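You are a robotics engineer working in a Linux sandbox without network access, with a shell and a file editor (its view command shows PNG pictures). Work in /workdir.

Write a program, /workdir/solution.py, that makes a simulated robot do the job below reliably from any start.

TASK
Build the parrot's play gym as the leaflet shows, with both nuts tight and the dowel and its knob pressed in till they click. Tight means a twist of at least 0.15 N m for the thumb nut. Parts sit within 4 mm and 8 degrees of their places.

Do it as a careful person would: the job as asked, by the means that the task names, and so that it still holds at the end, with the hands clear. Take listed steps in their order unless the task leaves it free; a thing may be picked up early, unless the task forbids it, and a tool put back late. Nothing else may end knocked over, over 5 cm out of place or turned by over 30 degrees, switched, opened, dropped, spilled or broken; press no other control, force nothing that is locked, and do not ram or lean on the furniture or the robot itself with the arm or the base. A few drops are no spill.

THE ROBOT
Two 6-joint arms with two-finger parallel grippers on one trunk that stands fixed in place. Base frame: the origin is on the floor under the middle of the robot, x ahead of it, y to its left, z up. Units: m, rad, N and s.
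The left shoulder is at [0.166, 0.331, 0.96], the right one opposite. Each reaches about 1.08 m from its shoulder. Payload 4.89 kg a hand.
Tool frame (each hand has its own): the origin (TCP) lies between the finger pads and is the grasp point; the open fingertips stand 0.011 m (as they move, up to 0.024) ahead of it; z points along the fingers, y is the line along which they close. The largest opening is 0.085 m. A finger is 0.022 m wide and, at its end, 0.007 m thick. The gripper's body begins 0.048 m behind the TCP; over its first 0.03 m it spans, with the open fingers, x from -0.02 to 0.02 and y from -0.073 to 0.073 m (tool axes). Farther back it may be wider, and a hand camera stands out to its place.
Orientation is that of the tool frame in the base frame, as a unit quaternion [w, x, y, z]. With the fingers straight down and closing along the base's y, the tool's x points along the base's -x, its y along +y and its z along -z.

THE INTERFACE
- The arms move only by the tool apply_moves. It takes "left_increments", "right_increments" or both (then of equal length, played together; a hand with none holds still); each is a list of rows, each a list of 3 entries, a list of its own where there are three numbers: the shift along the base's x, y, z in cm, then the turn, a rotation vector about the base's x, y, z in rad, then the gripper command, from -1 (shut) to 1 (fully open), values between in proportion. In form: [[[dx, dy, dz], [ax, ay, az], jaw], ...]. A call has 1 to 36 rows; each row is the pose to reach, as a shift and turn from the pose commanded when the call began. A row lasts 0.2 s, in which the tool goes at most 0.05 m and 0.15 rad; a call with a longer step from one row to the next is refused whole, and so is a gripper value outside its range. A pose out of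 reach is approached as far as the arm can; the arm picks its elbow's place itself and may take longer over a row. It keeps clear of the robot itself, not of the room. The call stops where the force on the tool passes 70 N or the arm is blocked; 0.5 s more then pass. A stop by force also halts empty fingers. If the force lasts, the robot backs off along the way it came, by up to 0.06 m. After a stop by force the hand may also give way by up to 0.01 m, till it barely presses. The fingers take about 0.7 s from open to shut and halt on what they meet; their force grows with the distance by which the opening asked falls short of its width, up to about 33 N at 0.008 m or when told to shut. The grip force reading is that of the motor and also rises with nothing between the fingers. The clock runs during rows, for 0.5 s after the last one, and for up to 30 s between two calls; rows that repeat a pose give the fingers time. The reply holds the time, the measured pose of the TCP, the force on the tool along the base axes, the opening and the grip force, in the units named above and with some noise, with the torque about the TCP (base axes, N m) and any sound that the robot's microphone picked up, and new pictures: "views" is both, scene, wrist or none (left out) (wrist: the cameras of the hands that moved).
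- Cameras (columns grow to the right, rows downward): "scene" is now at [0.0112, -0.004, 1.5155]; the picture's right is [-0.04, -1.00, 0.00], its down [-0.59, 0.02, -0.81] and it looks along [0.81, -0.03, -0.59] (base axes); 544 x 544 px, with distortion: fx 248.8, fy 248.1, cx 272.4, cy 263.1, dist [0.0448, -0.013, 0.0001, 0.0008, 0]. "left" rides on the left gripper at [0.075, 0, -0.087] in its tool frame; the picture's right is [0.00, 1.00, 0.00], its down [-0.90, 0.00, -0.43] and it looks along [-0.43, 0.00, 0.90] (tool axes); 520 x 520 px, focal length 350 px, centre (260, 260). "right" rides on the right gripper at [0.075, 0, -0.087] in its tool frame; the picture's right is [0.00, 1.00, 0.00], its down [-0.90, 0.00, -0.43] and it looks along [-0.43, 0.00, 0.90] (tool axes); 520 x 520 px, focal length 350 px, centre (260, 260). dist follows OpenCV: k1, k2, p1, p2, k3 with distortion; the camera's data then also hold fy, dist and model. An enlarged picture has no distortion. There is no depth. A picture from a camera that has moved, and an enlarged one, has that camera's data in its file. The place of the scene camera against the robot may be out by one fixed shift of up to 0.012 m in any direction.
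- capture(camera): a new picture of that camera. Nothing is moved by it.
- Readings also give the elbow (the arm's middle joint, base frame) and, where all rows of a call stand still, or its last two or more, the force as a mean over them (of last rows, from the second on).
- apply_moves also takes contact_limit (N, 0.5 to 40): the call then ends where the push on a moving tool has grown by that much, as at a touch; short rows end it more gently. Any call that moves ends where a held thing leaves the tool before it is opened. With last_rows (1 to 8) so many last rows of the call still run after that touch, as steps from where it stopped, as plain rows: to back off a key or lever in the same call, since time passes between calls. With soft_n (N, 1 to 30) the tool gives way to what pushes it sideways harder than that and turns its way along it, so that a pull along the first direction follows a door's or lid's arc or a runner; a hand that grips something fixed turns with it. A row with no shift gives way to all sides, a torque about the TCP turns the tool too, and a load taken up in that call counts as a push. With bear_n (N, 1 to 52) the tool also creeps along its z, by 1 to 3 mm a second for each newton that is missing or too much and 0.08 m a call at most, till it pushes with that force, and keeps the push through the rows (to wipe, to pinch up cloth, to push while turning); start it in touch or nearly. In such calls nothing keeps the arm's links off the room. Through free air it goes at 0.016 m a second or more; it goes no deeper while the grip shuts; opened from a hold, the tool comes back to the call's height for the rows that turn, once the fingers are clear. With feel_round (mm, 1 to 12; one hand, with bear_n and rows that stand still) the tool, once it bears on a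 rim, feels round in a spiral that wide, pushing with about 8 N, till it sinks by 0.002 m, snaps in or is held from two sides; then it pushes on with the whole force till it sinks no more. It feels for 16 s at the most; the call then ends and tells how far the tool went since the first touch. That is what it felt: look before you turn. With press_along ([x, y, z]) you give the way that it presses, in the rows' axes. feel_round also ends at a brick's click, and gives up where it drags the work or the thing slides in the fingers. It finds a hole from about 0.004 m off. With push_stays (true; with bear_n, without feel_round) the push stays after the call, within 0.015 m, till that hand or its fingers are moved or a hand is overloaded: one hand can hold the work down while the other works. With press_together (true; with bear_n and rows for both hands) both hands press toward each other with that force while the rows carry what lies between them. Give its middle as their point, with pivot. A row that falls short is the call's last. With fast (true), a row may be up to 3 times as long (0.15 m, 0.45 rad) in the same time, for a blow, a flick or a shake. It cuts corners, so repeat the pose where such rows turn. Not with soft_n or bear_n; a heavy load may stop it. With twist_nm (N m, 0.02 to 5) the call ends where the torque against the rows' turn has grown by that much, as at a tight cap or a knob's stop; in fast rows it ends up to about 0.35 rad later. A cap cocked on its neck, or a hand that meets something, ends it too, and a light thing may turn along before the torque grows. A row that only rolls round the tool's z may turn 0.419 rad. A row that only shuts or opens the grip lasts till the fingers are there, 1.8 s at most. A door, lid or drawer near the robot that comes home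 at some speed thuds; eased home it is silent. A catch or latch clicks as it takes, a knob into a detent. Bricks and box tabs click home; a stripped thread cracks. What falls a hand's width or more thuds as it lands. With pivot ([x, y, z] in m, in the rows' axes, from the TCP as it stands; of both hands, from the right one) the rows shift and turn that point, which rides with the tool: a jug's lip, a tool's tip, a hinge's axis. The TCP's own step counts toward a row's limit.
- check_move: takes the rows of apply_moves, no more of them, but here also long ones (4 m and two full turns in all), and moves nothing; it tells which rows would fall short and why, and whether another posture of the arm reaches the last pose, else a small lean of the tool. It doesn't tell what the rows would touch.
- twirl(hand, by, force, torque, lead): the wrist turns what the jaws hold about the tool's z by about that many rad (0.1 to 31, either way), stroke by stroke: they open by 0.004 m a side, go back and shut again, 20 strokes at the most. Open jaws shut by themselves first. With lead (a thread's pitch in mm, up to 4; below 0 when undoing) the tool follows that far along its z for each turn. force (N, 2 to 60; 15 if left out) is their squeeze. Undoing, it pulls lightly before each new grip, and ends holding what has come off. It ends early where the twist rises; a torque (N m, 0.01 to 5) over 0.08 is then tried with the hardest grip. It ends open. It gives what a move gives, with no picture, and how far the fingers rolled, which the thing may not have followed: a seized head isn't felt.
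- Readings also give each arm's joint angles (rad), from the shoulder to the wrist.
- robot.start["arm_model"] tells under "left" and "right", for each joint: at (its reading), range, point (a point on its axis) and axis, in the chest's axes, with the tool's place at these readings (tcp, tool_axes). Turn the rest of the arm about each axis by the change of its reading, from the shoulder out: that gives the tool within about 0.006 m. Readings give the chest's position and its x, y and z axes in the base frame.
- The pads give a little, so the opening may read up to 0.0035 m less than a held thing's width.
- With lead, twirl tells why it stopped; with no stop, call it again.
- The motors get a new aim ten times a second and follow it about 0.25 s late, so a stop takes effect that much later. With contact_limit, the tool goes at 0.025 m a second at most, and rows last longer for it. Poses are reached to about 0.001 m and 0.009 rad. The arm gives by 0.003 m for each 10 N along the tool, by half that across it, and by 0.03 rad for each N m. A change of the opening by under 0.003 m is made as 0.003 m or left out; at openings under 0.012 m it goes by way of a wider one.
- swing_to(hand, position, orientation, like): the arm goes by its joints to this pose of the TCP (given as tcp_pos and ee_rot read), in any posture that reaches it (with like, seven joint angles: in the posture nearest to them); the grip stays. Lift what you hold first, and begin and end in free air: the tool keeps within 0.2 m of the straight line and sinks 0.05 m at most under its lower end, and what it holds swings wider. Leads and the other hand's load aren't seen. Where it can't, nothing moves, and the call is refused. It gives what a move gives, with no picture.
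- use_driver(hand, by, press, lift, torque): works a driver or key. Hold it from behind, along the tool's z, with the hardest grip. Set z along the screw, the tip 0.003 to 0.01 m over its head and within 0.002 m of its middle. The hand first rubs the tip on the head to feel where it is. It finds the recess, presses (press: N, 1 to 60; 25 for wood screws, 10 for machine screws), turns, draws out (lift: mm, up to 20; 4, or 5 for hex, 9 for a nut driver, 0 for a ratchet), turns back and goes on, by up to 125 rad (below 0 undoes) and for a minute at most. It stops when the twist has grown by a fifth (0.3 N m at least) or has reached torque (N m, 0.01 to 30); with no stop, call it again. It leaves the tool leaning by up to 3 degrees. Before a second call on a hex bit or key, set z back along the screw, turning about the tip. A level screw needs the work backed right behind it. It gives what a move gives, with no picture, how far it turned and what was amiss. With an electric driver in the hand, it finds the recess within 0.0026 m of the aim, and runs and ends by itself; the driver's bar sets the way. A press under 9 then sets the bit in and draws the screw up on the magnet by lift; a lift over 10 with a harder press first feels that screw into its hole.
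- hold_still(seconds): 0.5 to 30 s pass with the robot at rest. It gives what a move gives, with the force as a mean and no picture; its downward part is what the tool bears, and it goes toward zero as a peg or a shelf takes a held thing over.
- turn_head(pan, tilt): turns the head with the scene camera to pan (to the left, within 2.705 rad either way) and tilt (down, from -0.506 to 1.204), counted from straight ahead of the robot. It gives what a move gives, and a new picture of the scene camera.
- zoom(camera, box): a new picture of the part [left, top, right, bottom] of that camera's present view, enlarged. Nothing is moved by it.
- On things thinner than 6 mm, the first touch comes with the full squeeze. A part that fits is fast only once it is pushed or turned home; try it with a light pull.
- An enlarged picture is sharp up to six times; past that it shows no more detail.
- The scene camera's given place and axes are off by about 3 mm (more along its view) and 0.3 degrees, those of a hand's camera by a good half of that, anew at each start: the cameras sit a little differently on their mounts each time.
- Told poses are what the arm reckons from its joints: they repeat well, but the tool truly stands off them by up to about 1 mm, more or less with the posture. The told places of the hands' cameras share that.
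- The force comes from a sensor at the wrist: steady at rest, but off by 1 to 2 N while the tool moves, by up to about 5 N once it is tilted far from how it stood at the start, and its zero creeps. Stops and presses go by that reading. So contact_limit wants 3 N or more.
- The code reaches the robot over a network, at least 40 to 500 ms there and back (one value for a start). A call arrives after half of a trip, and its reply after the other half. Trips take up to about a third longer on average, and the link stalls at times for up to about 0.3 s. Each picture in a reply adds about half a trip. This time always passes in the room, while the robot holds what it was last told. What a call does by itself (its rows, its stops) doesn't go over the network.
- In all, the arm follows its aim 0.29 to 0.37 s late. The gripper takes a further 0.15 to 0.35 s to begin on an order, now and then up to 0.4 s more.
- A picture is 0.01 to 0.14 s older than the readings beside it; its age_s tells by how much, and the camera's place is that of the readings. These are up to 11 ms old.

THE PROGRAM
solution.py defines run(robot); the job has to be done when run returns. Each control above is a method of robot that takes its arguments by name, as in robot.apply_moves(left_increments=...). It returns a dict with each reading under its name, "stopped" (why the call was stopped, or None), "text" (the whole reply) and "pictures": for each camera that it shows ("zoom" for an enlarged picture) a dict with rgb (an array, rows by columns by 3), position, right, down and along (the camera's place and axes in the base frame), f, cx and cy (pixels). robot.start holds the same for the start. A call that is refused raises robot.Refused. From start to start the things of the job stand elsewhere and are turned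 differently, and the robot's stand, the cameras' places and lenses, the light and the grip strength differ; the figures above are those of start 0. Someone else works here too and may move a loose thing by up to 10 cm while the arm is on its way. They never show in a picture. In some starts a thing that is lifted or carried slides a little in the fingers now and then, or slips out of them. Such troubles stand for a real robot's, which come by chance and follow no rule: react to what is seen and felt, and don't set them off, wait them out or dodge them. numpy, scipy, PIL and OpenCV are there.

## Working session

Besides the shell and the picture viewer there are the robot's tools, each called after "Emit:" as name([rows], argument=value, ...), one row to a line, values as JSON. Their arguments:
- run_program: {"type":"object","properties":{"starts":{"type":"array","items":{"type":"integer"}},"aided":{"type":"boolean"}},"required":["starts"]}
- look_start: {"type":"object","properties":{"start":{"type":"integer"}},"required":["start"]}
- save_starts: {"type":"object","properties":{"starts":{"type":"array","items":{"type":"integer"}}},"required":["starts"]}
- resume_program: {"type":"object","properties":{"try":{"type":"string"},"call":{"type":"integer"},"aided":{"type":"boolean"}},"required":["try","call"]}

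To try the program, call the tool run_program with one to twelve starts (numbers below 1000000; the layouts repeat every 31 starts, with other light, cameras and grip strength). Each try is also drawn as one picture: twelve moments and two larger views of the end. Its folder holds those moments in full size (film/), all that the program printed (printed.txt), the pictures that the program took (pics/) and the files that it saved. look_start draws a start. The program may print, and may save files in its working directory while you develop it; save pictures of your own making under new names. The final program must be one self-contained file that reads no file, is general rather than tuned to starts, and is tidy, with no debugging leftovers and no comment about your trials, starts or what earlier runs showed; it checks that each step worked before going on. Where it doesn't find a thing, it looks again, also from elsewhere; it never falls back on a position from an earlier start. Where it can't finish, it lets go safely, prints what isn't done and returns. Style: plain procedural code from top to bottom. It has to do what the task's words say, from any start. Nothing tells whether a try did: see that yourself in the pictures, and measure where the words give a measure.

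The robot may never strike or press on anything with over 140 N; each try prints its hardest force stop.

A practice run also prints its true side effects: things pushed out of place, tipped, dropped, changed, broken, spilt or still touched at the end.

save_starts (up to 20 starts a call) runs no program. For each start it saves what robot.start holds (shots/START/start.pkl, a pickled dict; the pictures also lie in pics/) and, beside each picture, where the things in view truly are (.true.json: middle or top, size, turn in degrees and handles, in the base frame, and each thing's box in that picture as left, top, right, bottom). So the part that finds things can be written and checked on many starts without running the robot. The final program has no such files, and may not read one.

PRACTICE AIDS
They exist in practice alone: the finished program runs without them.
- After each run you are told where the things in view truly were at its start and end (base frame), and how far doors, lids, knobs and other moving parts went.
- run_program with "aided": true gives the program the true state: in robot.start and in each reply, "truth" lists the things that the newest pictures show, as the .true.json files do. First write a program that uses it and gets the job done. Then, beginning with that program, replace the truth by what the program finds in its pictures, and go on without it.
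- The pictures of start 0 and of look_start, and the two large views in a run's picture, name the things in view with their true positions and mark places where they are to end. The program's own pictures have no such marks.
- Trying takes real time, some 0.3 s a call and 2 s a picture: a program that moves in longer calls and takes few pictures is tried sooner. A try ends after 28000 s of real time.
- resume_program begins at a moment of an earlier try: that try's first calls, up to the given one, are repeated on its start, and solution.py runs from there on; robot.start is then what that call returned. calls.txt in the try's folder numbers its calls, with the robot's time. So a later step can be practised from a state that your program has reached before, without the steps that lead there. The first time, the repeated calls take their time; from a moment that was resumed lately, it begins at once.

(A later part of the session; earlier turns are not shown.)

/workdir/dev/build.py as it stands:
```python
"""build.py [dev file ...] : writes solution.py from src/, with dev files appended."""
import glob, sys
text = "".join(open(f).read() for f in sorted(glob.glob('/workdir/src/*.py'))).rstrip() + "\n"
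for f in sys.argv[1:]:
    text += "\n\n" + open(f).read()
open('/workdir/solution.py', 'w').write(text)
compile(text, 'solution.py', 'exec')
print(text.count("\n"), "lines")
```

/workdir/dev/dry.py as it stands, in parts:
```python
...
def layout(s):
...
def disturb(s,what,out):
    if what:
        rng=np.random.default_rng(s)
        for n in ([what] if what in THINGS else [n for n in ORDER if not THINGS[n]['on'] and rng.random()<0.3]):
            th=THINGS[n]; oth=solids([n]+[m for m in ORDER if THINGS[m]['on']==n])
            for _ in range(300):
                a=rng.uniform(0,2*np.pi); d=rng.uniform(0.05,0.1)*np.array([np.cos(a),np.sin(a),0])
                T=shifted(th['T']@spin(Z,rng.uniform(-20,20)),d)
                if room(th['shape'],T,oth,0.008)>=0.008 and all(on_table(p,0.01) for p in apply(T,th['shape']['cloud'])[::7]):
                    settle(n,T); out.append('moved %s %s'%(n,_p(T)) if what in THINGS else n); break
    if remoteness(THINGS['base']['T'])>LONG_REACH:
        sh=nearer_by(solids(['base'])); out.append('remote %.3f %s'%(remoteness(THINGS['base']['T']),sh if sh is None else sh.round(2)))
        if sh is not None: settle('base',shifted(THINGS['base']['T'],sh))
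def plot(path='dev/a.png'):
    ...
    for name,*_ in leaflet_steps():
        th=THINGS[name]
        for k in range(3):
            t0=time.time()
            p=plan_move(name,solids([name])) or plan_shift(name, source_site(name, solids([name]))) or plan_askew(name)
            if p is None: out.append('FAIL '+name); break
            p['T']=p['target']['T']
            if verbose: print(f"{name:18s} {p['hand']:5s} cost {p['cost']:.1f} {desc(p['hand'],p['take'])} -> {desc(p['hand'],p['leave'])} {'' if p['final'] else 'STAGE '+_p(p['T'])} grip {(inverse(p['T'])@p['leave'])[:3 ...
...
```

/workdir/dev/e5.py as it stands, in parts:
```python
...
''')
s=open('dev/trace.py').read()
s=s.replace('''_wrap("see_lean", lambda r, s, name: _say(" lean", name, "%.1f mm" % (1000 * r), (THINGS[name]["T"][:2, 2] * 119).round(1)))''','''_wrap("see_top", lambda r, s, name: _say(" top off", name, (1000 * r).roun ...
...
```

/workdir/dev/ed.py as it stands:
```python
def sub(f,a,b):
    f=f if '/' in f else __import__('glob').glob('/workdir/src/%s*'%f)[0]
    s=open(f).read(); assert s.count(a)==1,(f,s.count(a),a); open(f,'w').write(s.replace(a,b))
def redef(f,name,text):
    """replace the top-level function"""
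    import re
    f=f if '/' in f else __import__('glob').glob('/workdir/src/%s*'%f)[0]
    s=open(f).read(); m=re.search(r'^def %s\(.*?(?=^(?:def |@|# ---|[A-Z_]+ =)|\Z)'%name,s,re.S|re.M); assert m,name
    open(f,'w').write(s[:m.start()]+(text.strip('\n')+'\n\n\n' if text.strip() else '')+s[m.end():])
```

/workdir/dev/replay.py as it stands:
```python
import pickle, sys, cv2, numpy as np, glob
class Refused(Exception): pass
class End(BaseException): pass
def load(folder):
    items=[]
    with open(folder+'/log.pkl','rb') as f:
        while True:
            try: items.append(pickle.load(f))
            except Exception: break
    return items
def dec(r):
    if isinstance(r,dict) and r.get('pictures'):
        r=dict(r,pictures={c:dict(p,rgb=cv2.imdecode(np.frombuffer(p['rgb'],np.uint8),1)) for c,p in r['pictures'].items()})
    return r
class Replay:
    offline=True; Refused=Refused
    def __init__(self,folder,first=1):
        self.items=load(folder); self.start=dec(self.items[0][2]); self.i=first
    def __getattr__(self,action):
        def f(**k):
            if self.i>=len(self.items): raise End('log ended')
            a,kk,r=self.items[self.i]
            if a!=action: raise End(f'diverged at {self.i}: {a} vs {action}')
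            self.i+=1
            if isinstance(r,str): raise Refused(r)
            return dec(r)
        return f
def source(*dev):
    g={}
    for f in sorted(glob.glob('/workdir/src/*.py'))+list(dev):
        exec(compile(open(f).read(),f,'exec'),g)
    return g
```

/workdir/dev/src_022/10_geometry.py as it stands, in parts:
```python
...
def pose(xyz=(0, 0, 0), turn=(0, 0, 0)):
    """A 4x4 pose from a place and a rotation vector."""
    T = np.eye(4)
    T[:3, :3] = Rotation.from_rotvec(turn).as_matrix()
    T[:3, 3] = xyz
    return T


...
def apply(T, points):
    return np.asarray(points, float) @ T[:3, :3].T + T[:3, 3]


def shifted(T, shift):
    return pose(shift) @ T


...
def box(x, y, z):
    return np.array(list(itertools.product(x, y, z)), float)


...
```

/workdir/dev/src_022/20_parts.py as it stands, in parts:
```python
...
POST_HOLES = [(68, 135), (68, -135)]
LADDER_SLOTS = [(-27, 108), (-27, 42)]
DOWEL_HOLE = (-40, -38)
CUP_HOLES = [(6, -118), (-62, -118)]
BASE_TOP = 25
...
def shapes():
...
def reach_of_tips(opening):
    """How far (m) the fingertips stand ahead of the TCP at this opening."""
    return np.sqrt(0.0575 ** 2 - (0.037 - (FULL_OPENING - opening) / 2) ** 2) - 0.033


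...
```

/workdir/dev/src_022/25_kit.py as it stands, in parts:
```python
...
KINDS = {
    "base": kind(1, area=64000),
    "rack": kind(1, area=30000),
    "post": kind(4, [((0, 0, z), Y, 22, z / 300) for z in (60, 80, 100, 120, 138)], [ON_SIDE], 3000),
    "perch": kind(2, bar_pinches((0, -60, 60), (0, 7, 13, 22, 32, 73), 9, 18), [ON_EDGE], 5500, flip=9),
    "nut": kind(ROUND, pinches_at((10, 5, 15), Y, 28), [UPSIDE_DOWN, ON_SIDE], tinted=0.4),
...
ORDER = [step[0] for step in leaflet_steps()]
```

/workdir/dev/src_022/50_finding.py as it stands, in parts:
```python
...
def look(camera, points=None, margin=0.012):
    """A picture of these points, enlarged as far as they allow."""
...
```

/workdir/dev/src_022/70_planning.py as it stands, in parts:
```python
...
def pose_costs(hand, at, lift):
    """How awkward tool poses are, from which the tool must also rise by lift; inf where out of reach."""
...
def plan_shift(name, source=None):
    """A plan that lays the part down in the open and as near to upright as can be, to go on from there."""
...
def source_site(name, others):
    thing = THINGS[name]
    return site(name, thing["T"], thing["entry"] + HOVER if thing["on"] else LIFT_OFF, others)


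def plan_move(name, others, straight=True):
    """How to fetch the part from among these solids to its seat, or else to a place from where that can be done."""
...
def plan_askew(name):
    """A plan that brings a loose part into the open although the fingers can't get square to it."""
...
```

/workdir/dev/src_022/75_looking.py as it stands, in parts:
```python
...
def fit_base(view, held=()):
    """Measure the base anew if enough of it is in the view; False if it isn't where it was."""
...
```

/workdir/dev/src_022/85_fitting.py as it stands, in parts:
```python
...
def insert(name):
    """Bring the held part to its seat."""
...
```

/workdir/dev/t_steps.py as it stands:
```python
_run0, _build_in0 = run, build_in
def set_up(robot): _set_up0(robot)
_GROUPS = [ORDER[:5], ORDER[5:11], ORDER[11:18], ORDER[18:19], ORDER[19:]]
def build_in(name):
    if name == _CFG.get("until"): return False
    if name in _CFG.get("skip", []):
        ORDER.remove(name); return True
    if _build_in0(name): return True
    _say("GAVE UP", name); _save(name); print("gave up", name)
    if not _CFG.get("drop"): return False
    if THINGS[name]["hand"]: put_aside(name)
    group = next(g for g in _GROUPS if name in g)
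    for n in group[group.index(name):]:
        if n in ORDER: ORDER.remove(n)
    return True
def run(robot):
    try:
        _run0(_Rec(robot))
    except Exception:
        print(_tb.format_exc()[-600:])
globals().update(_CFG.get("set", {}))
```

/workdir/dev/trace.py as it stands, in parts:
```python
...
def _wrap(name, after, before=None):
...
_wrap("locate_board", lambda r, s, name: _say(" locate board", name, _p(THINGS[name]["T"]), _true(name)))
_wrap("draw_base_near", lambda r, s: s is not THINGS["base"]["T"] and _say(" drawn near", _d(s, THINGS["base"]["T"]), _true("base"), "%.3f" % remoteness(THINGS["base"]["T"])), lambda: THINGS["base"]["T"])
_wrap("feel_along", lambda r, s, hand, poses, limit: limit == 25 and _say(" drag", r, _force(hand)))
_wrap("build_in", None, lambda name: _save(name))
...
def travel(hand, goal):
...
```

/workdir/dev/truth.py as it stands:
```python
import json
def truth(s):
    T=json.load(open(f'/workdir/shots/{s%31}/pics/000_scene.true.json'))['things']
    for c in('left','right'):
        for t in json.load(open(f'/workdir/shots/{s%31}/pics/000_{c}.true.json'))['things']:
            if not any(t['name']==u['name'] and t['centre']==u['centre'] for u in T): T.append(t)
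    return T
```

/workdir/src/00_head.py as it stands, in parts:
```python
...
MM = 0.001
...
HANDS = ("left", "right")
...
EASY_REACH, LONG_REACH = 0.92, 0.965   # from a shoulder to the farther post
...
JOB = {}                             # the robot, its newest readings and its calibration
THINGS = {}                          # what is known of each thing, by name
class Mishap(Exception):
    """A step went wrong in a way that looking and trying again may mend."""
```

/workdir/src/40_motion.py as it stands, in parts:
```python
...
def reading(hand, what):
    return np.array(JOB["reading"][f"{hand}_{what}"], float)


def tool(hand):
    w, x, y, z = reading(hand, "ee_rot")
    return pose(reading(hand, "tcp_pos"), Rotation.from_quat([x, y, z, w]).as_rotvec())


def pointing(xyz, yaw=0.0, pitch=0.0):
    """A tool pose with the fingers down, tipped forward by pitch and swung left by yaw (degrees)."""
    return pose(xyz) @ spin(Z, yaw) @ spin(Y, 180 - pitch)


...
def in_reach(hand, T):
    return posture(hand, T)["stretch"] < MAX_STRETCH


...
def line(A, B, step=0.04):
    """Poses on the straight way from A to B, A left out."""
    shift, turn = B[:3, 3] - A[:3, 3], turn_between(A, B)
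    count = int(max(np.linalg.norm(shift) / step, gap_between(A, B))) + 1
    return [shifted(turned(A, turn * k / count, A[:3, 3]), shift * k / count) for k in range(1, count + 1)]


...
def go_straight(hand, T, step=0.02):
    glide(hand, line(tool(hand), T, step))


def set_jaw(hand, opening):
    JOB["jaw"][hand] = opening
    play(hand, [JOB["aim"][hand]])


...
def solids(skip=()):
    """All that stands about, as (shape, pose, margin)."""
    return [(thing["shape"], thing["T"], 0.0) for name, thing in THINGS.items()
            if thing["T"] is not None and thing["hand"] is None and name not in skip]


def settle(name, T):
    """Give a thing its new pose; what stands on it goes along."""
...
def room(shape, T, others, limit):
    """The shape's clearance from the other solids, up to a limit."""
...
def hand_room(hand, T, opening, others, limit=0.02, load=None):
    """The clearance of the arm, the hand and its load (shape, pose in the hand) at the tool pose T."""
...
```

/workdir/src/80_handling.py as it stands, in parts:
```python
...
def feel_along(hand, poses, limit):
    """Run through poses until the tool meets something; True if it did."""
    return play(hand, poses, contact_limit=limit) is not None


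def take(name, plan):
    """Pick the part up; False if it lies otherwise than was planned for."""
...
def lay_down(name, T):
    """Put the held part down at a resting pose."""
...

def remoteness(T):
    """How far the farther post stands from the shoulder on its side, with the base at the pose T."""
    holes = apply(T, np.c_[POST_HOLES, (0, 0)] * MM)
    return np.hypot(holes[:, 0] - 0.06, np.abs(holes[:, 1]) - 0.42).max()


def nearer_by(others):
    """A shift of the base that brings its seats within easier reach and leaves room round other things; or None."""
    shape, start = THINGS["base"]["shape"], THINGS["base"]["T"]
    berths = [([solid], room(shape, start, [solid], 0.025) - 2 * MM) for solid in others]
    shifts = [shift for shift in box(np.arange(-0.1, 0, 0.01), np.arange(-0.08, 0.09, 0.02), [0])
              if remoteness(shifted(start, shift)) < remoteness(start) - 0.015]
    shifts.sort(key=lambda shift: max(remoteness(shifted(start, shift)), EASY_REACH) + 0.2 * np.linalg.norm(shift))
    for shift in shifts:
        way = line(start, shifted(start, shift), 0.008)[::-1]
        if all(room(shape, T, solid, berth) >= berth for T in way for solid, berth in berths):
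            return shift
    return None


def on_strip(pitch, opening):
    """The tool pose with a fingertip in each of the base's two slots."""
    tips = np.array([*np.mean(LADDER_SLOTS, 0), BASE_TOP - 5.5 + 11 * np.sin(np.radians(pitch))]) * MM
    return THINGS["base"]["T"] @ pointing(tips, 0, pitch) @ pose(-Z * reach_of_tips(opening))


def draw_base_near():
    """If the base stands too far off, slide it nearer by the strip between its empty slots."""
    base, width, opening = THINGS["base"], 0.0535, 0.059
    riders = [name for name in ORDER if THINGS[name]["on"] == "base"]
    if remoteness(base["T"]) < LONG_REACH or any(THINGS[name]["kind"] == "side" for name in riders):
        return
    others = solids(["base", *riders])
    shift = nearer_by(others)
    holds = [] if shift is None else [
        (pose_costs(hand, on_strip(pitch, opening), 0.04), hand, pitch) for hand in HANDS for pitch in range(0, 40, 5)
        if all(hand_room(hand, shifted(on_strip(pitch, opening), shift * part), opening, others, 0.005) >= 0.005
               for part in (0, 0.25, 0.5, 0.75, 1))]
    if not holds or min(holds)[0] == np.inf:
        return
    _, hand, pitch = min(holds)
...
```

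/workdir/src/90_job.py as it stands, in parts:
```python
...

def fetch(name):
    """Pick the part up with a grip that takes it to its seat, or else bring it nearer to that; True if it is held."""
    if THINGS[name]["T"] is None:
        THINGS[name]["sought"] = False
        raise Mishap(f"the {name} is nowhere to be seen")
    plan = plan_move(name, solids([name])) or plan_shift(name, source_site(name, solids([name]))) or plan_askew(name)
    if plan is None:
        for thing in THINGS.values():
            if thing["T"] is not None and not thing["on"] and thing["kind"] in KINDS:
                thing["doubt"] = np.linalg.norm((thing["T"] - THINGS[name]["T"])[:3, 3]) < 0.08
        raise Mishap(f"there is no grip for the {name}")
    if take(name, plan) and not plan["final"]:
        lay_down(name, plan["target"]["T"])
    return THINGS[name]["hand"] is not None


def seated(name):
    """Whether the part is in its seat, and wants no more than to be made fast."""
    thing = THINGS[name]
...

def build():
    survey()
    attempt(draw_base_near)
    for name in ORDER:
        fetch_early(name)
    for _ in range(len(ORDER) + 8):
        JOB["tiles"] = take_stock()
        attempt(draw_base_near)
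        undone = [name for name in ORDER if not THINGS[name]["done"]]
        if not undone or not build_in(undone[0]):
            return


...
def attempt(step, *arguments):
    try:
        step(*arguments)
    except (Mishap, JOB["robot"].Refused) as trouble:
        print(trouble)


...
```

```bash
cd /workdir; python - <<'E'
import sys; sys.path.insert(0,'dev')
from ed import *
s=open('src/80_handling.py').read()
s=s[:s.index('def remoteness')]+'''def remoteness(T):
    """How far the farther post stands from the shoulder on its side, with the base at the pose T."""
    holes = apply(T, np.c_[POST_HOLES, (0, 0)] * MM)
    return max(EASY_REACH, *np.hypot(holes[:, 0] - 0.06, np.abs(holes[:, 1]) - 0.42))


def best_shift(cost, others):
    """A shift of the base that lowers the cost of its pose and leaves room round other things; or None."""
    shape, start = THINGS["base"]["shape"], THINGS["base"]["T"]
    berths = [([solid], room(shape, start, [solid], 0.025) - 2 * MM) for solid in others]
    shifts = [shift for shift in box(np.arange(-0.1, 0.05, 0.01), np.arange(-0.08, 0.09, 0.02), [0])
              if cost(shifted(start, shift)) < cost(start) - 0.012]
    for shift in sorted(shifts, key=lambda shift: cost(shifted(start, shift)) + 0.2 * np.linalg.norm(shift)):
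        way = line(start, shifted(start, shift), 0.008)[::-1]
        if all(room(shape, T, solid, berth) >= berth for T in way for solid, berth in berths):
            return shift
    return None


def on_strip(pitch):
    """The tool pose with a fingertip in each of the base's two slots."""
    tips = np.array([*np.mean(LADDER_SLOTS, 0), BASE_TOP - 5.5 + 11 * np.sin(np.radians(pitch))]) * MM
    return THINGS["base"]["T"] @ pointing(tips, 0, pitch) @ pose(-Z * reach_of_tips(STRIP))


def slide_base(cost):
    """Slide the base to a pose of less cost, held by the strip between its empty slots; False if that can't be done."""
    base, opening = THINGS["base"], STRIP + 0.0055
    riders = [name for name in ORDER if THINGS[name]["on"] == "base"]
    others = solids(["base", *riders])
    shift = None if any(THINGS[name]["kind"] == "side" for name in riders) else best_shift(cost, others)
    holds = [] if shift is None else [
        (pose_costs(hand, on_strip(pitch), 0.08), hand, pitch) for hand in HANDS for pitch in range(0, 40, 5)
        if all(in_reach(hand, T) and hand_room(hand, T, opening, others, 0.005) >= 0.005
               for T in line(on_strip(pitch), shifted(on_strip(pitch), shift), 0.015))]
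    if not holds or min(holds)[0] == np.inf:
        return False
    _, hand, pitch = min(holds)
    JOB["jaw"][hand] = opening
    travel(hand, shifted(on_strip(pitch), Z * 0.04))
    if not fit_base(look(hand)):
        raise Mishap("the base is not where it was")
    go_straight(hand, shifted(on_strip(pitch), Z * 0.012), 0.01)
    feel_along(hand, line(tool(hand), on_strip(pitch), 0.002) + [on_strip(pitch)], 5)
    set_jaw(hand, 0.0)
    at = tool(hand)
    if abs(reading(hand, "opening") - STRIP) < 0.004:
        feel_along(hand, line(at, shifted(at, shift), 0.004) + [shifted(at, shift)], 25)
        settle("base", shifted(base["T"], (tool(hand) - at)[:3, 3] * [1, 1, 0]))
    set_jaw(hand, opening)
    go_straight(hand, shifted(tool(hand), Z * 0.04), 0.01)
    if not fit_base(look(hand)):
        raise Mishap("the base has not come along")
    return True


'''
open('src/80_handling.py','w').write(s)
sub('20','DOWEL_HOLE = ','STRIP = 0.0535                       # the width (m) of the wood between the two slots\nDOWEL_HOLE = ')
sub('90','''    attempt(draw_base_near)
    for name in ORDER:''','''    attempt(draw_base_near)
    for name in ORDER:''')
sub('90','''def build():''','''def draw_base_near():
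    if remoteness(THINGS["base"]["T"]) > LONG_REACH:
        slide_base(remoteness)


def build():''')
redef('90','fetch','''
def fetch(name):
    """Pick the part up with a grip that takes it to its seat, or else bring it nearer to that; True if it is held."""
    thing = THINGS[name]
    if thing["T"] is None:
        thing["sought"] = False
        raise Mishap(f"the {name} is nowhere to be seen")
    plan = plan_move(name, solids([name])) or plan_shift(name, source_site(name, solids([name]))) or plan_askew(name)
    if plan:
        if take(name, plan) and not plan["final"]:
            lay_down(name, plan["target"]["T"])
    elif not slide_base(lambda T: -room(thing["shape"], thing["T"], [(shapes()["base"], T, 0.0)], 0.03)):
        for near in THINGS.values():
            if near["T"] is not None and not near["on"] and near["kind"] in KINDS:
                near["doubt"] = np.linalg.norm((near["T"] - thing["T"])[:3, 3]) < 0.08
        raise Mishap(f"there is no grip for the {name}")
    return thing["hand"] is not None
''')
sub('dev/trace.py','_wrap("draw_base_near", lambda r, s: s','_wrap("slide_base", lambda r, s, c: s')
sub('dev/trace.py','lambda: THINGS["base"]["T"])\n_wrap("feel','lambda c: THINGS["base"]["T"])\n_wrap("feel')
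sub('dev/dry.py',"sh=nearer_by(solids(['base']))","sh=best_shift(remoteness,solids(['base']))")
sub('dev/dry.py',"            if p is None: out.append('FAIL '+name); break\n","""            if p is None and ORDER.index(name)<6:
                sh=best_shift(lambda T:-room(th['shape'],th['T'],[(shapes()['base'],T,0)],0.03),solids(['base']+[m for m in ORDER if THINGS[m]['on']=='base']))
                if sh is not None: settle('base',shifted(THINGS['base']['T'],sh)); out.append('SLID %s'%sh.round(2)); continue
            if p is None: out.append('FAIL '+name); break
""")
sub('dev/dry.py',"        th=THINGS[name]\n        for k in range(3):","""        th=THINGS[name]
        if ORDER.index(name)<6 and remoteness(THINGS['base']['T'])>LONG_REACH:
            sh=best_shift(remoteness,solids(['base']+[m for m in ORDER if THINGS[m]['on']=='base']))
            if sh is not None: settle('base',shifted(THINGS['base']['T'],sh)); out.append('later %s %s'%(name,sh.round(2)))
        for k in range(3):""")
E
OMP_NUM_THREADS=1 python dev/dry.py --base 7 19 11 12; tail -n +22 /tmp/dry_base.txt | cut -c1-330; cut -c1-400 /tmp/dry_parts.txt
```

```text
7 (872.9 43.1 740.0 y1.2 l0.0) 69s ['moved base (912.9 23.1 740.0 y1.2 l0.0)', 'remote 0.974 [-0.04  0.02  0.  ]', '35s']
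19 (849.9 40.2 740.0 y7.2 l0.0) 107s ['moved base (829.9 40.2 740.0 y7.2 l0.0)', '52s', 'SLID [0.02 0.   0.  ]']
11 (952.1 67.8 740.0 y-6.4 l0.0) 34s ['moved base (952.1 67.8 740.0 y-6.4 l0.0)', 'remote 1.006 None', 'EARLY blue rung (775.0 0.0 749.5 y60.0 l0.0)', '16s', 'stage perch 5.5', 'stage blue rung 0.8', 'stage blue rung 0.8', 'stage blue rung 0.8']
12 (882.5 82.0 740.0 y4.7 l0.0) 65s ['moved base (882.5 82.0 740.0 y4.7 l0.0)', 'remote 0.975 None', '31s', 'blue block 7.5']
32 (888.7 31.6 740.0 y-0.6 l0.0) 38s ['moved base (888.7 31.6 740.0 y-0.6 l0.0)', '18s', 'stage perch 4.2', 'stage left nut 5.2']
33 (816.2 -42.3 740.0 y-25.0 l0.0) 108s ['moved base (816.2 -42.3 740.0 y-25.0 l0.0)', '50s']
34 (888.0 59.2 740.0 y10.7 l0.0) 67s ['moved base (888.0 59.2 740.0 y10.7 l0.0)', 'remote 0.988 None', '31s', 'stage left nut 4.5', 'stage blue rung 3.2']
0 (859.0 73.0 740.0 y0.0 l0.0) 79s ['left nut', 'right nut', 'red rung', 'red block', 'back cup', 'remote 0.966 [-0.03  0.    0.  ]', 'EARLY left nut (725.0 75.0 740.0 y0.0 l0.0)', '47s', 'stage blue rung 4.7']
1 (847.0 60.0 740.0 y1.0 l0.0) 58s ['right nut', 'purple hexagon', '29s', 'stage left nut 3.8']
2 (878.0 -36.0 740.0 y-7.0 l0.0) 52s ['perch', 'left nut', 'red rung', 'blue rung', 'blue block', 'orange wheel', 'red block', '26s']
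3 (884.0 118.0 740.0 y-4.0 l0.0) 43s ['perch', 'left nut', 'yellow rung', 'blue block', 'purple hexagon', 'remote 0.968 None', '21s', 'stage perch 4.2', 'stage left nut 5.7', 'stage blue rung 3.2']
4 (851.0 66.0 740.0 y9.0 l0.0) 110s ['red rung', 'blue block', 'remote 0.968 [-0.01 -0.02  0.  ]', '56s', 'stage left nut 4.3', 'red block 8.4']
5 (823.0 -26.0 740.0 y0.0 l0.0) 88s ['red rung', 'yellow rung', 'blue block', 'orange wheel', 'red block', '41s']
```

```bash
cd /workdir; cat > dev/a.py <<'E'
import sys; sys.path.insert(0,'dev')
from dry import *
layout(11); out=[]; disturb(11,'base',out); plot('/tmp/p1.png')
layout(3); out=[]; disturb(34,'base',out); plot('/tmp/p2.png')
cv2.imwrite('dev/a.png',cv2.resize(np.vstack([cv2.imread('/tmp/p%d.png'%k)[130:] for k in (1,2)]),None,fx=0.7,fy=0.7,interpolation=cv2.INTER_AREA))
E
OMP_NUM_THREADS=1 python dev/a.py
```

```text
(no output)
```

View /workdir/dev/a.png

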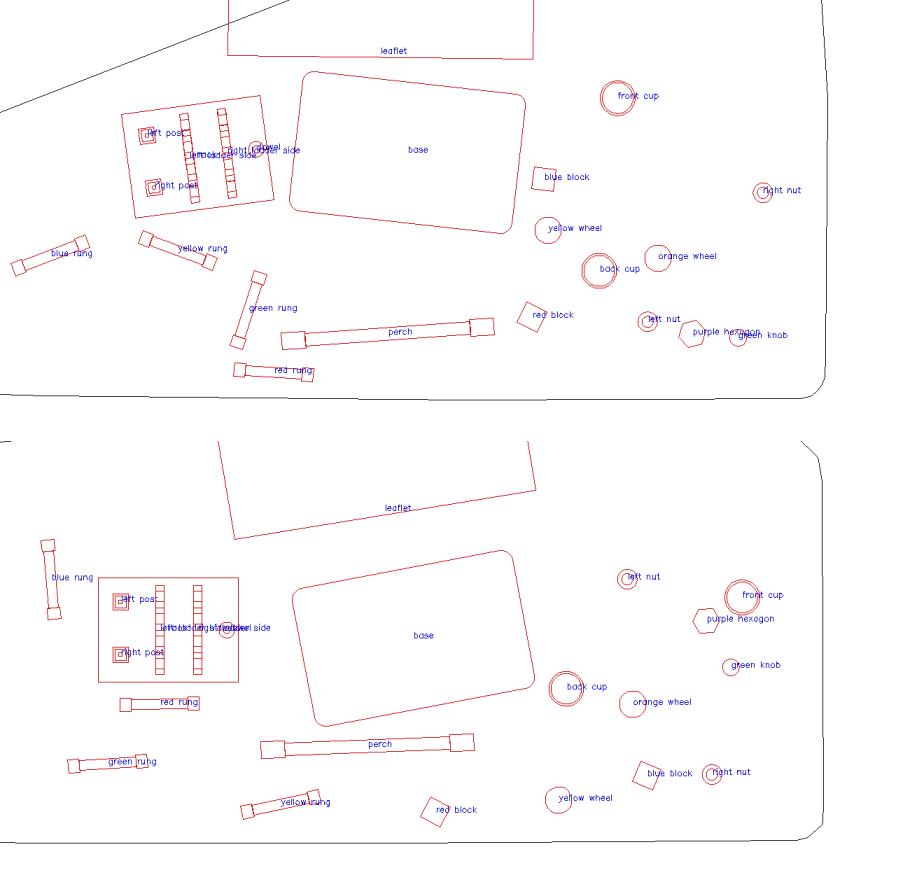

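```bash
cd /workdir; python - <<'E'
import sys; sys.path.insert(0,'dev')
from ed import *
redef('80','best_shift','''
def best_shift(cost, others):
    """A clear shift of the base that lowers the cost of its pose without crowding other things much; or None."""
    shape, start = THINGS["base"]["shape"], THINGS["base"]["T"]
    berth = max(MM, room(shape, start, others, 0.007) - MM)

    def burden(shift):
        T = shifted(start, shift)
        return cost(T) + 0.2 * np.linalg.norm(shift) - sum(room(shape, T, [solid], 0.025) for solid in others)

    shifts = [(burden(shift), *shift) for shift in box(np.arange(-0.1, 0.05, 0.01), np.arange(-0.08, 0.09, 0.01), [0])
              if cost(shifted(start, shift)) < cost(start) - 0.012]
    worst = burden(0 * X) - 0.008
    return next((np.array(shift) for value, *shift in sorted(shifts) if value < worst
                 and all(room(shape, T, others, berth) >= berth for T in line(start, shifted(start, shift), 0.008))), None)
''')
E
pkill -f dry.py; pkill -f dry.py; export OMP_NUM_THREADS=1;  (python dev/dry.py --base 7 19 11 12 34 > /tmp/a.txt &) ; python dev/dry.py --base 42 40 3 13 9 2; sleep 45; cat /tmp/a.txt; tail -n +25 /tmp/dry_base.txt | cut -c1-330; tail -n +7 /tmp/dry_parts.txt | cut -c1-330
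```

```text
42 (845.3 75.1 740.0 y6.6 l0.0) 49s ['moved base (945.3 85.1 740.0 y6.6 l0.0)', 'remote 1.040 [-0.1  -0.01  0.  ]', '26s']
40 (808.5 57.9 740.0 y12.0 l0.0) 37s ['moved base (878.5 137.9 740.0 y12.0 l0.0)', 'remote 0.997 [-0.01 -0.08  0.  ]', '13s', 'later left nut [-0.06 -0.    0.  ]']
3 (871.5 57.0 740.0 y4.3 l0.0) 48s ['moved base (891.5 67.0 740.0 y4.3 l0.0)', 'remote 0.977 [-0.02 -0.01  0.  ]', '22s', 'stage left nut 4.5', 'stage blue rung 3.2']
13 (799.0 64.9 740.0 y14.5 l0.0) 42s ['moved base (919.0 74.9 740.0 y14.5 l0.0)', 'remote 1.032 [-0.03 -0.01  0.  ]', '13s', 'stage right post 7.0', 'later left nut [-0.09 -0.    0.  ]']
9 (864.3 71.1 740.0 y5.9 l0.0) 33s ['moved base (914.3 151.1 740.0 y5.9 l0.0)', 'remote 1.016 [-0.05 -0.08  0.  ]', '16s']
2 (828.8 -27.9 740.0 y-22.8 l0.0) 68s ['moved base (858.8 -87.9 740.0 y-22.8 l0.0)', 'remote 1.002 [-0.03  0.06  0.  ]', '34s']
7 (862.9 43.1 740.0 y1.2 l0.0) 39s ['moved base (912.9 23.1 740.0 y1.2 l0.0)', 'remote 0.974 [-0.05  0.02  0.  ]', '20s']
19 (849.9 40.2 740.0 y7.2 l0.0) 62s ['moved base (829.9 40.2 740.0 y7.2 l0.0)', '31s', 'SLID [ 0.02 -0.    0.  ]']
11 (862.1 67.8 740.0 y-6.4 l0.0) 47s ['moved base (952.1 67.8 740.0 y-6.4 l0.0)', 'remote 1.006 [-0.09 -0.    0.  ]', '21s']
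12 (882.5 82.0 740.0 y4.7 l0.0) 48s ['moved base (882.5 82.0 740.0 y4.7 l0.0)', 'remote 0.975 None', '20s', 'blue block 7.5']
34 (828.0 59.2 740.0 y10.7 l0.0) 70s ['moved base (888.0 59.2 740.0 y10.7 l0.0)', 'remote 0.988 None', '22s', 'later left nut [-0.06 -0.    0.  ]', 'stage left nut 3.0', 'stage blue rung 3.3']
35 (838.1 67.1 740.0 y1.8 l0.0) 124s ['moved base (908.1 67.1 740.0 y1.8 l0.0)', 'remote 0.986 [-0.07  0.    0.  ]', '66s', 'stage left nut 4.6', 'red block 8.4']
6 (849.0 26.0 740.0 y-1.0 l0.0) 95s ['purple hexagon', 'yellow wheel', 'green knob', '50s']
```

```bash
cd /workdir; pgrep -fa dry.py; echo '{"drop": {"*": 0.4}, "seed": 11}' > dev/cfg.json; python dev/build.py dev/rec.py dev/trace.py dev/t_steps.py && python -c "import ast;ast.parse(open('solution.py').read())"
```

```text
2466 lines
```

Emit:
run_program(starts=[3,10,13], aided=true)

```text
start 3: the program ran to its end; ended at 3156 s after 1223 calls; force stops 0; side effects: gym rung2 on the floor; gym chew3 on the floor; picture: runs/024_start3/film.png
truly, at the start (base frame, m): play gym base middle [0.884, 0.118, 0.752], turned -94.0 degrees; perch post middle [0.865, 0.478, 0.841], turned -90.0 degrees; perch post middle [0.94, 0.478, 0.841], turned -90.0 degrees; long perch middle [0.734, 0.125, 0.749], turned -88.0 degrees; ladder side middle [0.9, 0.422, 0.814], turned -90.0 degrees; ladder side middle [0.9, 0.368, 0.814], turned -90.0 degrees; red rung middle [0.794, 0.422, 0.749], turned -89.0 degrees; yellow rung middle [0.651, 0.249, 0.749], turned -78.0 degrees; green rung middle [0.709, 0.496, 0.749], turned 94.0 degrees; blue rung middle [0.972, 0.577, 0.749], turned -175.0 degrees; blue chew block middle [0.692, -0.274, 0.749], turned 67.0 degrees; orange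 chew wheel middle [0.794, -0.254, 0.748], turned 154.0 degrees; purple chew block middle [0.913, -0.359, 0.749], turned 151.0 degrees; yellow chew wheel middle [0.657, -0.148, 0.748], turned -100.0 degrees; red chew block middle [0.64, 0.028, 0.749], turned 63.0 degrees; feed cup middle [0.816, -0.159, 0.758], turned 34.0 degrees
truly, at the end (base frame, m): play gym base middle [0.839, 0.109, 0.752], turned -93.0 degrees; perch post middle [0.9, -0.029, 0.844], turned -94.0 degrees; perch post middle [0.913, 0.241, 0.844], turned -94.0 degrees; long perch middle [0.907, 0.105, 0.924], turned -93.0 degrees; ladder side middle [0.817, 0.218, 0.817], turned -93.0 degrees; ladder side middle [0.814, 0.152, 0.817], turned -93.0 degrees; red rung middle [0.767, 0.188, 0.798], turned -93.0 degrees; yellow rung middle [0.8, 0.185, 0.824], turned -93.0 degrees; blue rung middle [0.972, 0.577, 0.749], turned -175.0 degrees; blue chew block middle [0.797, 0.074, 0.78], turned 177.0 degrees; orange chew wheel middle [0.797, 0.074, 0.797], turned -116.0 degrees; purple chew block middle [0.797, 0.073, 0.814], turned -93.0 degrees; yellow chew wheel middle [0.118, 0.443, 0.008], turned -97.0 degrees; red chew block middle [0.64, 0.028, 0.749], turned 63.0 degrees; feed cup middle [0.772, -0.006, 0.774], turned 47.0 degrees; feed cup middle [0.839, -0.009, 0.774], turned 20.0 degrees
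the perch has slipped out of the fingers
the left nut has slipped out of the fingers
the left nut is not fast
the left ladder side has slipped out of the fingers
the red rung has slipped out of the fingers
the yellow rung has slipped out of the fingers
the green rung has slipped out of the fingers
the green rung is nowhere to be seen
the green rung is nowhere to be seen
the green rung is nowhere to be seen
the green rung is nowhere to be seen
the green rung is nowhere to be seen
the green rung is nowhere to be seen
the green rung is nowhere to be seen
gave up green rung
the yellow wheel has slipped out of the fingers
the yellow wheel is nowhere to be seen
the yellow wheel is nowhere to be seen
the yellow wheel is nowhere to be seen
the yellow wheel is nowhere to be seen
the yellow wheel is nowhere to be seen
the yellow wheel is nowhere to be seen
the yellow wheel is nowhere to be seen
gave up yellow wheel
The play gym is built.

start 10: the program ran to its end; ended at 2286 s after 914 calls; force stops 0; side effects: none; picture: runs/024_start10/film.png
truly, at the start (base frame, m): play gym base middle [0.836, 0.065, 0.752], turned -92.0 degrees; perch post middle [0.918, 0.43, 0.841], turned -97.0 degrees; perch post middle [0.992, 0.42, 0.841], turned -97.0 degrees; long perch middle [0.696, -0.031, 0.749], turned -91.0 degrees; ladder side middle [0.946, 0.37, 0.814], turned -97.0 degrees; ladder side middle [0.939, 0.316, 0.814], turned -97.0 degrees; red rung middle [0.682, 0.232, 0.749], turned -67.0 degrees; yellow rung middle [0.715, 0.483, 0.749], turned 1.0 degrees; green rung middle [0.933, 0.54, 0.749], turned -172.0 degrees; blue rung middle [0.729, 0.358, 0.749], turned -51.0 degrees; blue chew block middle [0.785, -0.422, 0.749], turned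 145.0 degrees; orange chew wheel middle [0.752, -0.141, 0.748], turned 3.0 degrees; purple chew block middle [0.698, -0.415, 0.749], turned 4.0 degrees; yellow chew wheel middle [1.077, -0.221, 0.748], turned -130.0 degrees; red chew block middle [0.843, -0.334, 0.749], turned 71.0 degrees; feed cup middle [1.02, -0.37, 0.758], turned -145.0 degrees
truly, at the end (base frame, m): play gym base middle [0.881, 0.045, 0.752], turned -92.0 degrees; perch post middle [0.943, -0.092, 0.844], turned -94.0 degrees; perch post middle [0.955, 0.177, 0.844], turned 86.0 degrees; long perch middle [0.95, 0.043, 0.924], turned -92.0 degrees; ladder side middle [0.859, 0.154, 0.817], turned -92.0 degrees; ladder side middle [0.856, 0.088, 0.817], turned -92.0 degrees; red rung middle [0.809, 0.124, 0.798], turned -93.0 degrees; yellow rung middle [0.841, 0.122, 0.824], turned -93.0 degrees; green rung middle [0.873, 0.12, 0.85], turned -92.0 degrees; blue rung middle [0.906, 0.119, 0.876], turned -92.0 degrees; blue chew block middle [0.84, 0.01, 0.78], turned -92.0 degrees; orange chew wheel middle [0.839, 0.008, 0.797], turned -28.0 degrees; purple chew block middle [0.839, 0.008, 0.814], turned 88.0 degrees; yellow chew wheel middle [0.838, 0.008, 0.831], turned -119.0 degrees; red chew block middle [0.838, 0.009, 0.848], turned 87.0 degrees; feed cup middle [0.814, -0.07, 0.774], turned -109.0 degrees
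the left post has slipped out of the fingers
there is no grip for the left post
there is no grip for the left post
there is no grip for the left post
there is no grip for the left post
there is no grip for the left post
the left nut is not where it was
the left nut has slipped out of the fingers
the left nut is not fast
the right nut has slipped out of the fingers
the right nut does not go in
the green rung has slipped out of the fingers
the blue rung has slipped out of the fingers
the front cup has slipped out of the fingers
The play gym is built.

start 13: the program ran to its end; ended at 2924 s after 1164 calls; force stops 0; side effects: none; picture: runs/024_start13/film.png
truly, at the start (base frame, m): play gym base middle [0.855, 0.081, 0.752], turned -88.0 degrees; perch post middle [0.857, 0.447, 0.841], turned -84.0 degrees; perch post middle [0.932, 0.455, 0.841], turned -84.0 degrees; long perch middle [0.702, 0.002, 0.749], turned 82.0 degrees; ladder side middle [0.898, 0.395, 0.814], turned -84.0 degrees; ladder side middle [0.903, 0.342, 0.814], turned -84.0 degrees; red rung middle [0.749, 0.33, 0.749], turned -112.0 degrees; yellow rung middle [0.631, 0.067, 0.749], turned -88.0 degrees; green rung middle [0.66, 0.4, 0.749], turned 73.0 degrees; blue rung middle [0.96, 0.524, 0.749], turned 7.0 degrees; blue chew block middle [0.751, -0.26, 0.749], turned -16.0 degrees; orange chew wheel middle [0.987, -0.425, 0.748], turned 13.0 degrees; purple chew block middle [0.649, -0.408, 0.749], turned 112.0 degrees; yellow chew wheel middle [0.934, -0.214, 0.748], turned 56.0 degrees; red chew block middle [0.789, -0.382, 0.749], turned -71.0 degrees; feed cup middle [0.844, -0.162, 0.758], turned -7.0 degrees
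truly, at the end (base frame, m): play gym base middle [0.693, 0.098, 0.752], turned -131.0 degrees; perch post middle [0.657, -0.049, 0.844], turned 50.0 degrees; perch post middle [0.833, 0.156, 0.844], turned -130.0 degrees; long perch middle [0.745, 0.054, 0.924], turned 49.0 degrees; ladder side middle [0.743, 0.197, 0.817], turned -131.0 degrees; ladder side middle [0.7, 0.147, 0.817], turned -131.0 degrees; red rung middle [0.686, 0.204, 0.798], turned 49.0 degrees; yellow rung middle [0.71, 0.182, 0.824], turned -131.0 degrees; green rung middle [0.734, 0.161, 0.85], turned -131.0 degrees; blue rung middle [0.758, 0.141, 0.876], turned 49.0 degrees; blue chew block middle [0.638, 0.094, 0.78], turned 46.0 degrees; orange chew wheel middle [0.639, 0.094, 0.797], turned -78.0 degrees; purple chew block middle [0.639, 0.094, 0.814], turned 21.0 degrees; yellow chew wheel middle [0.639, 0.094, 0.831], turned 170.0 degrees; red chew block middle [0.639, 0.094, 0.848], turned -132.0 degrees; feed cup middle [0.621, 0.004, 0.774], turned -28.0 degrees
the right post has slipped out of the fingers
the perch has slipped out of the fingers
the left nut has slipped out of the fingers
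the left nut is nowhere to be seen
the left nut is nowhere to be seen
the left nut is nowhere to be seen
the left nut is nowhere to be seen
the left nut is nowhere to be seen
the left nut is nowhere to be seen
the left nut is nowhere to be seen
gave up left nut
the orange wheel has slipped out of the fingers
the purple hexagon is not where it was
the purple hexagon has slipped out of the fingers
the yellow wheel has slipped out of the fingers
the yellow wheel is not at home in its seat
the yellow wheel has slipped out of the fingers
the base is not where it was
the red block has slipped out of the fingers
the red block has slipped out of the fingers
the green knob has slipped out of the fingers
the fingers did not get the green knob up
the back cup has slipped out of the fingers
the front cup has slipped out of the fingers
The play gym is built.
```

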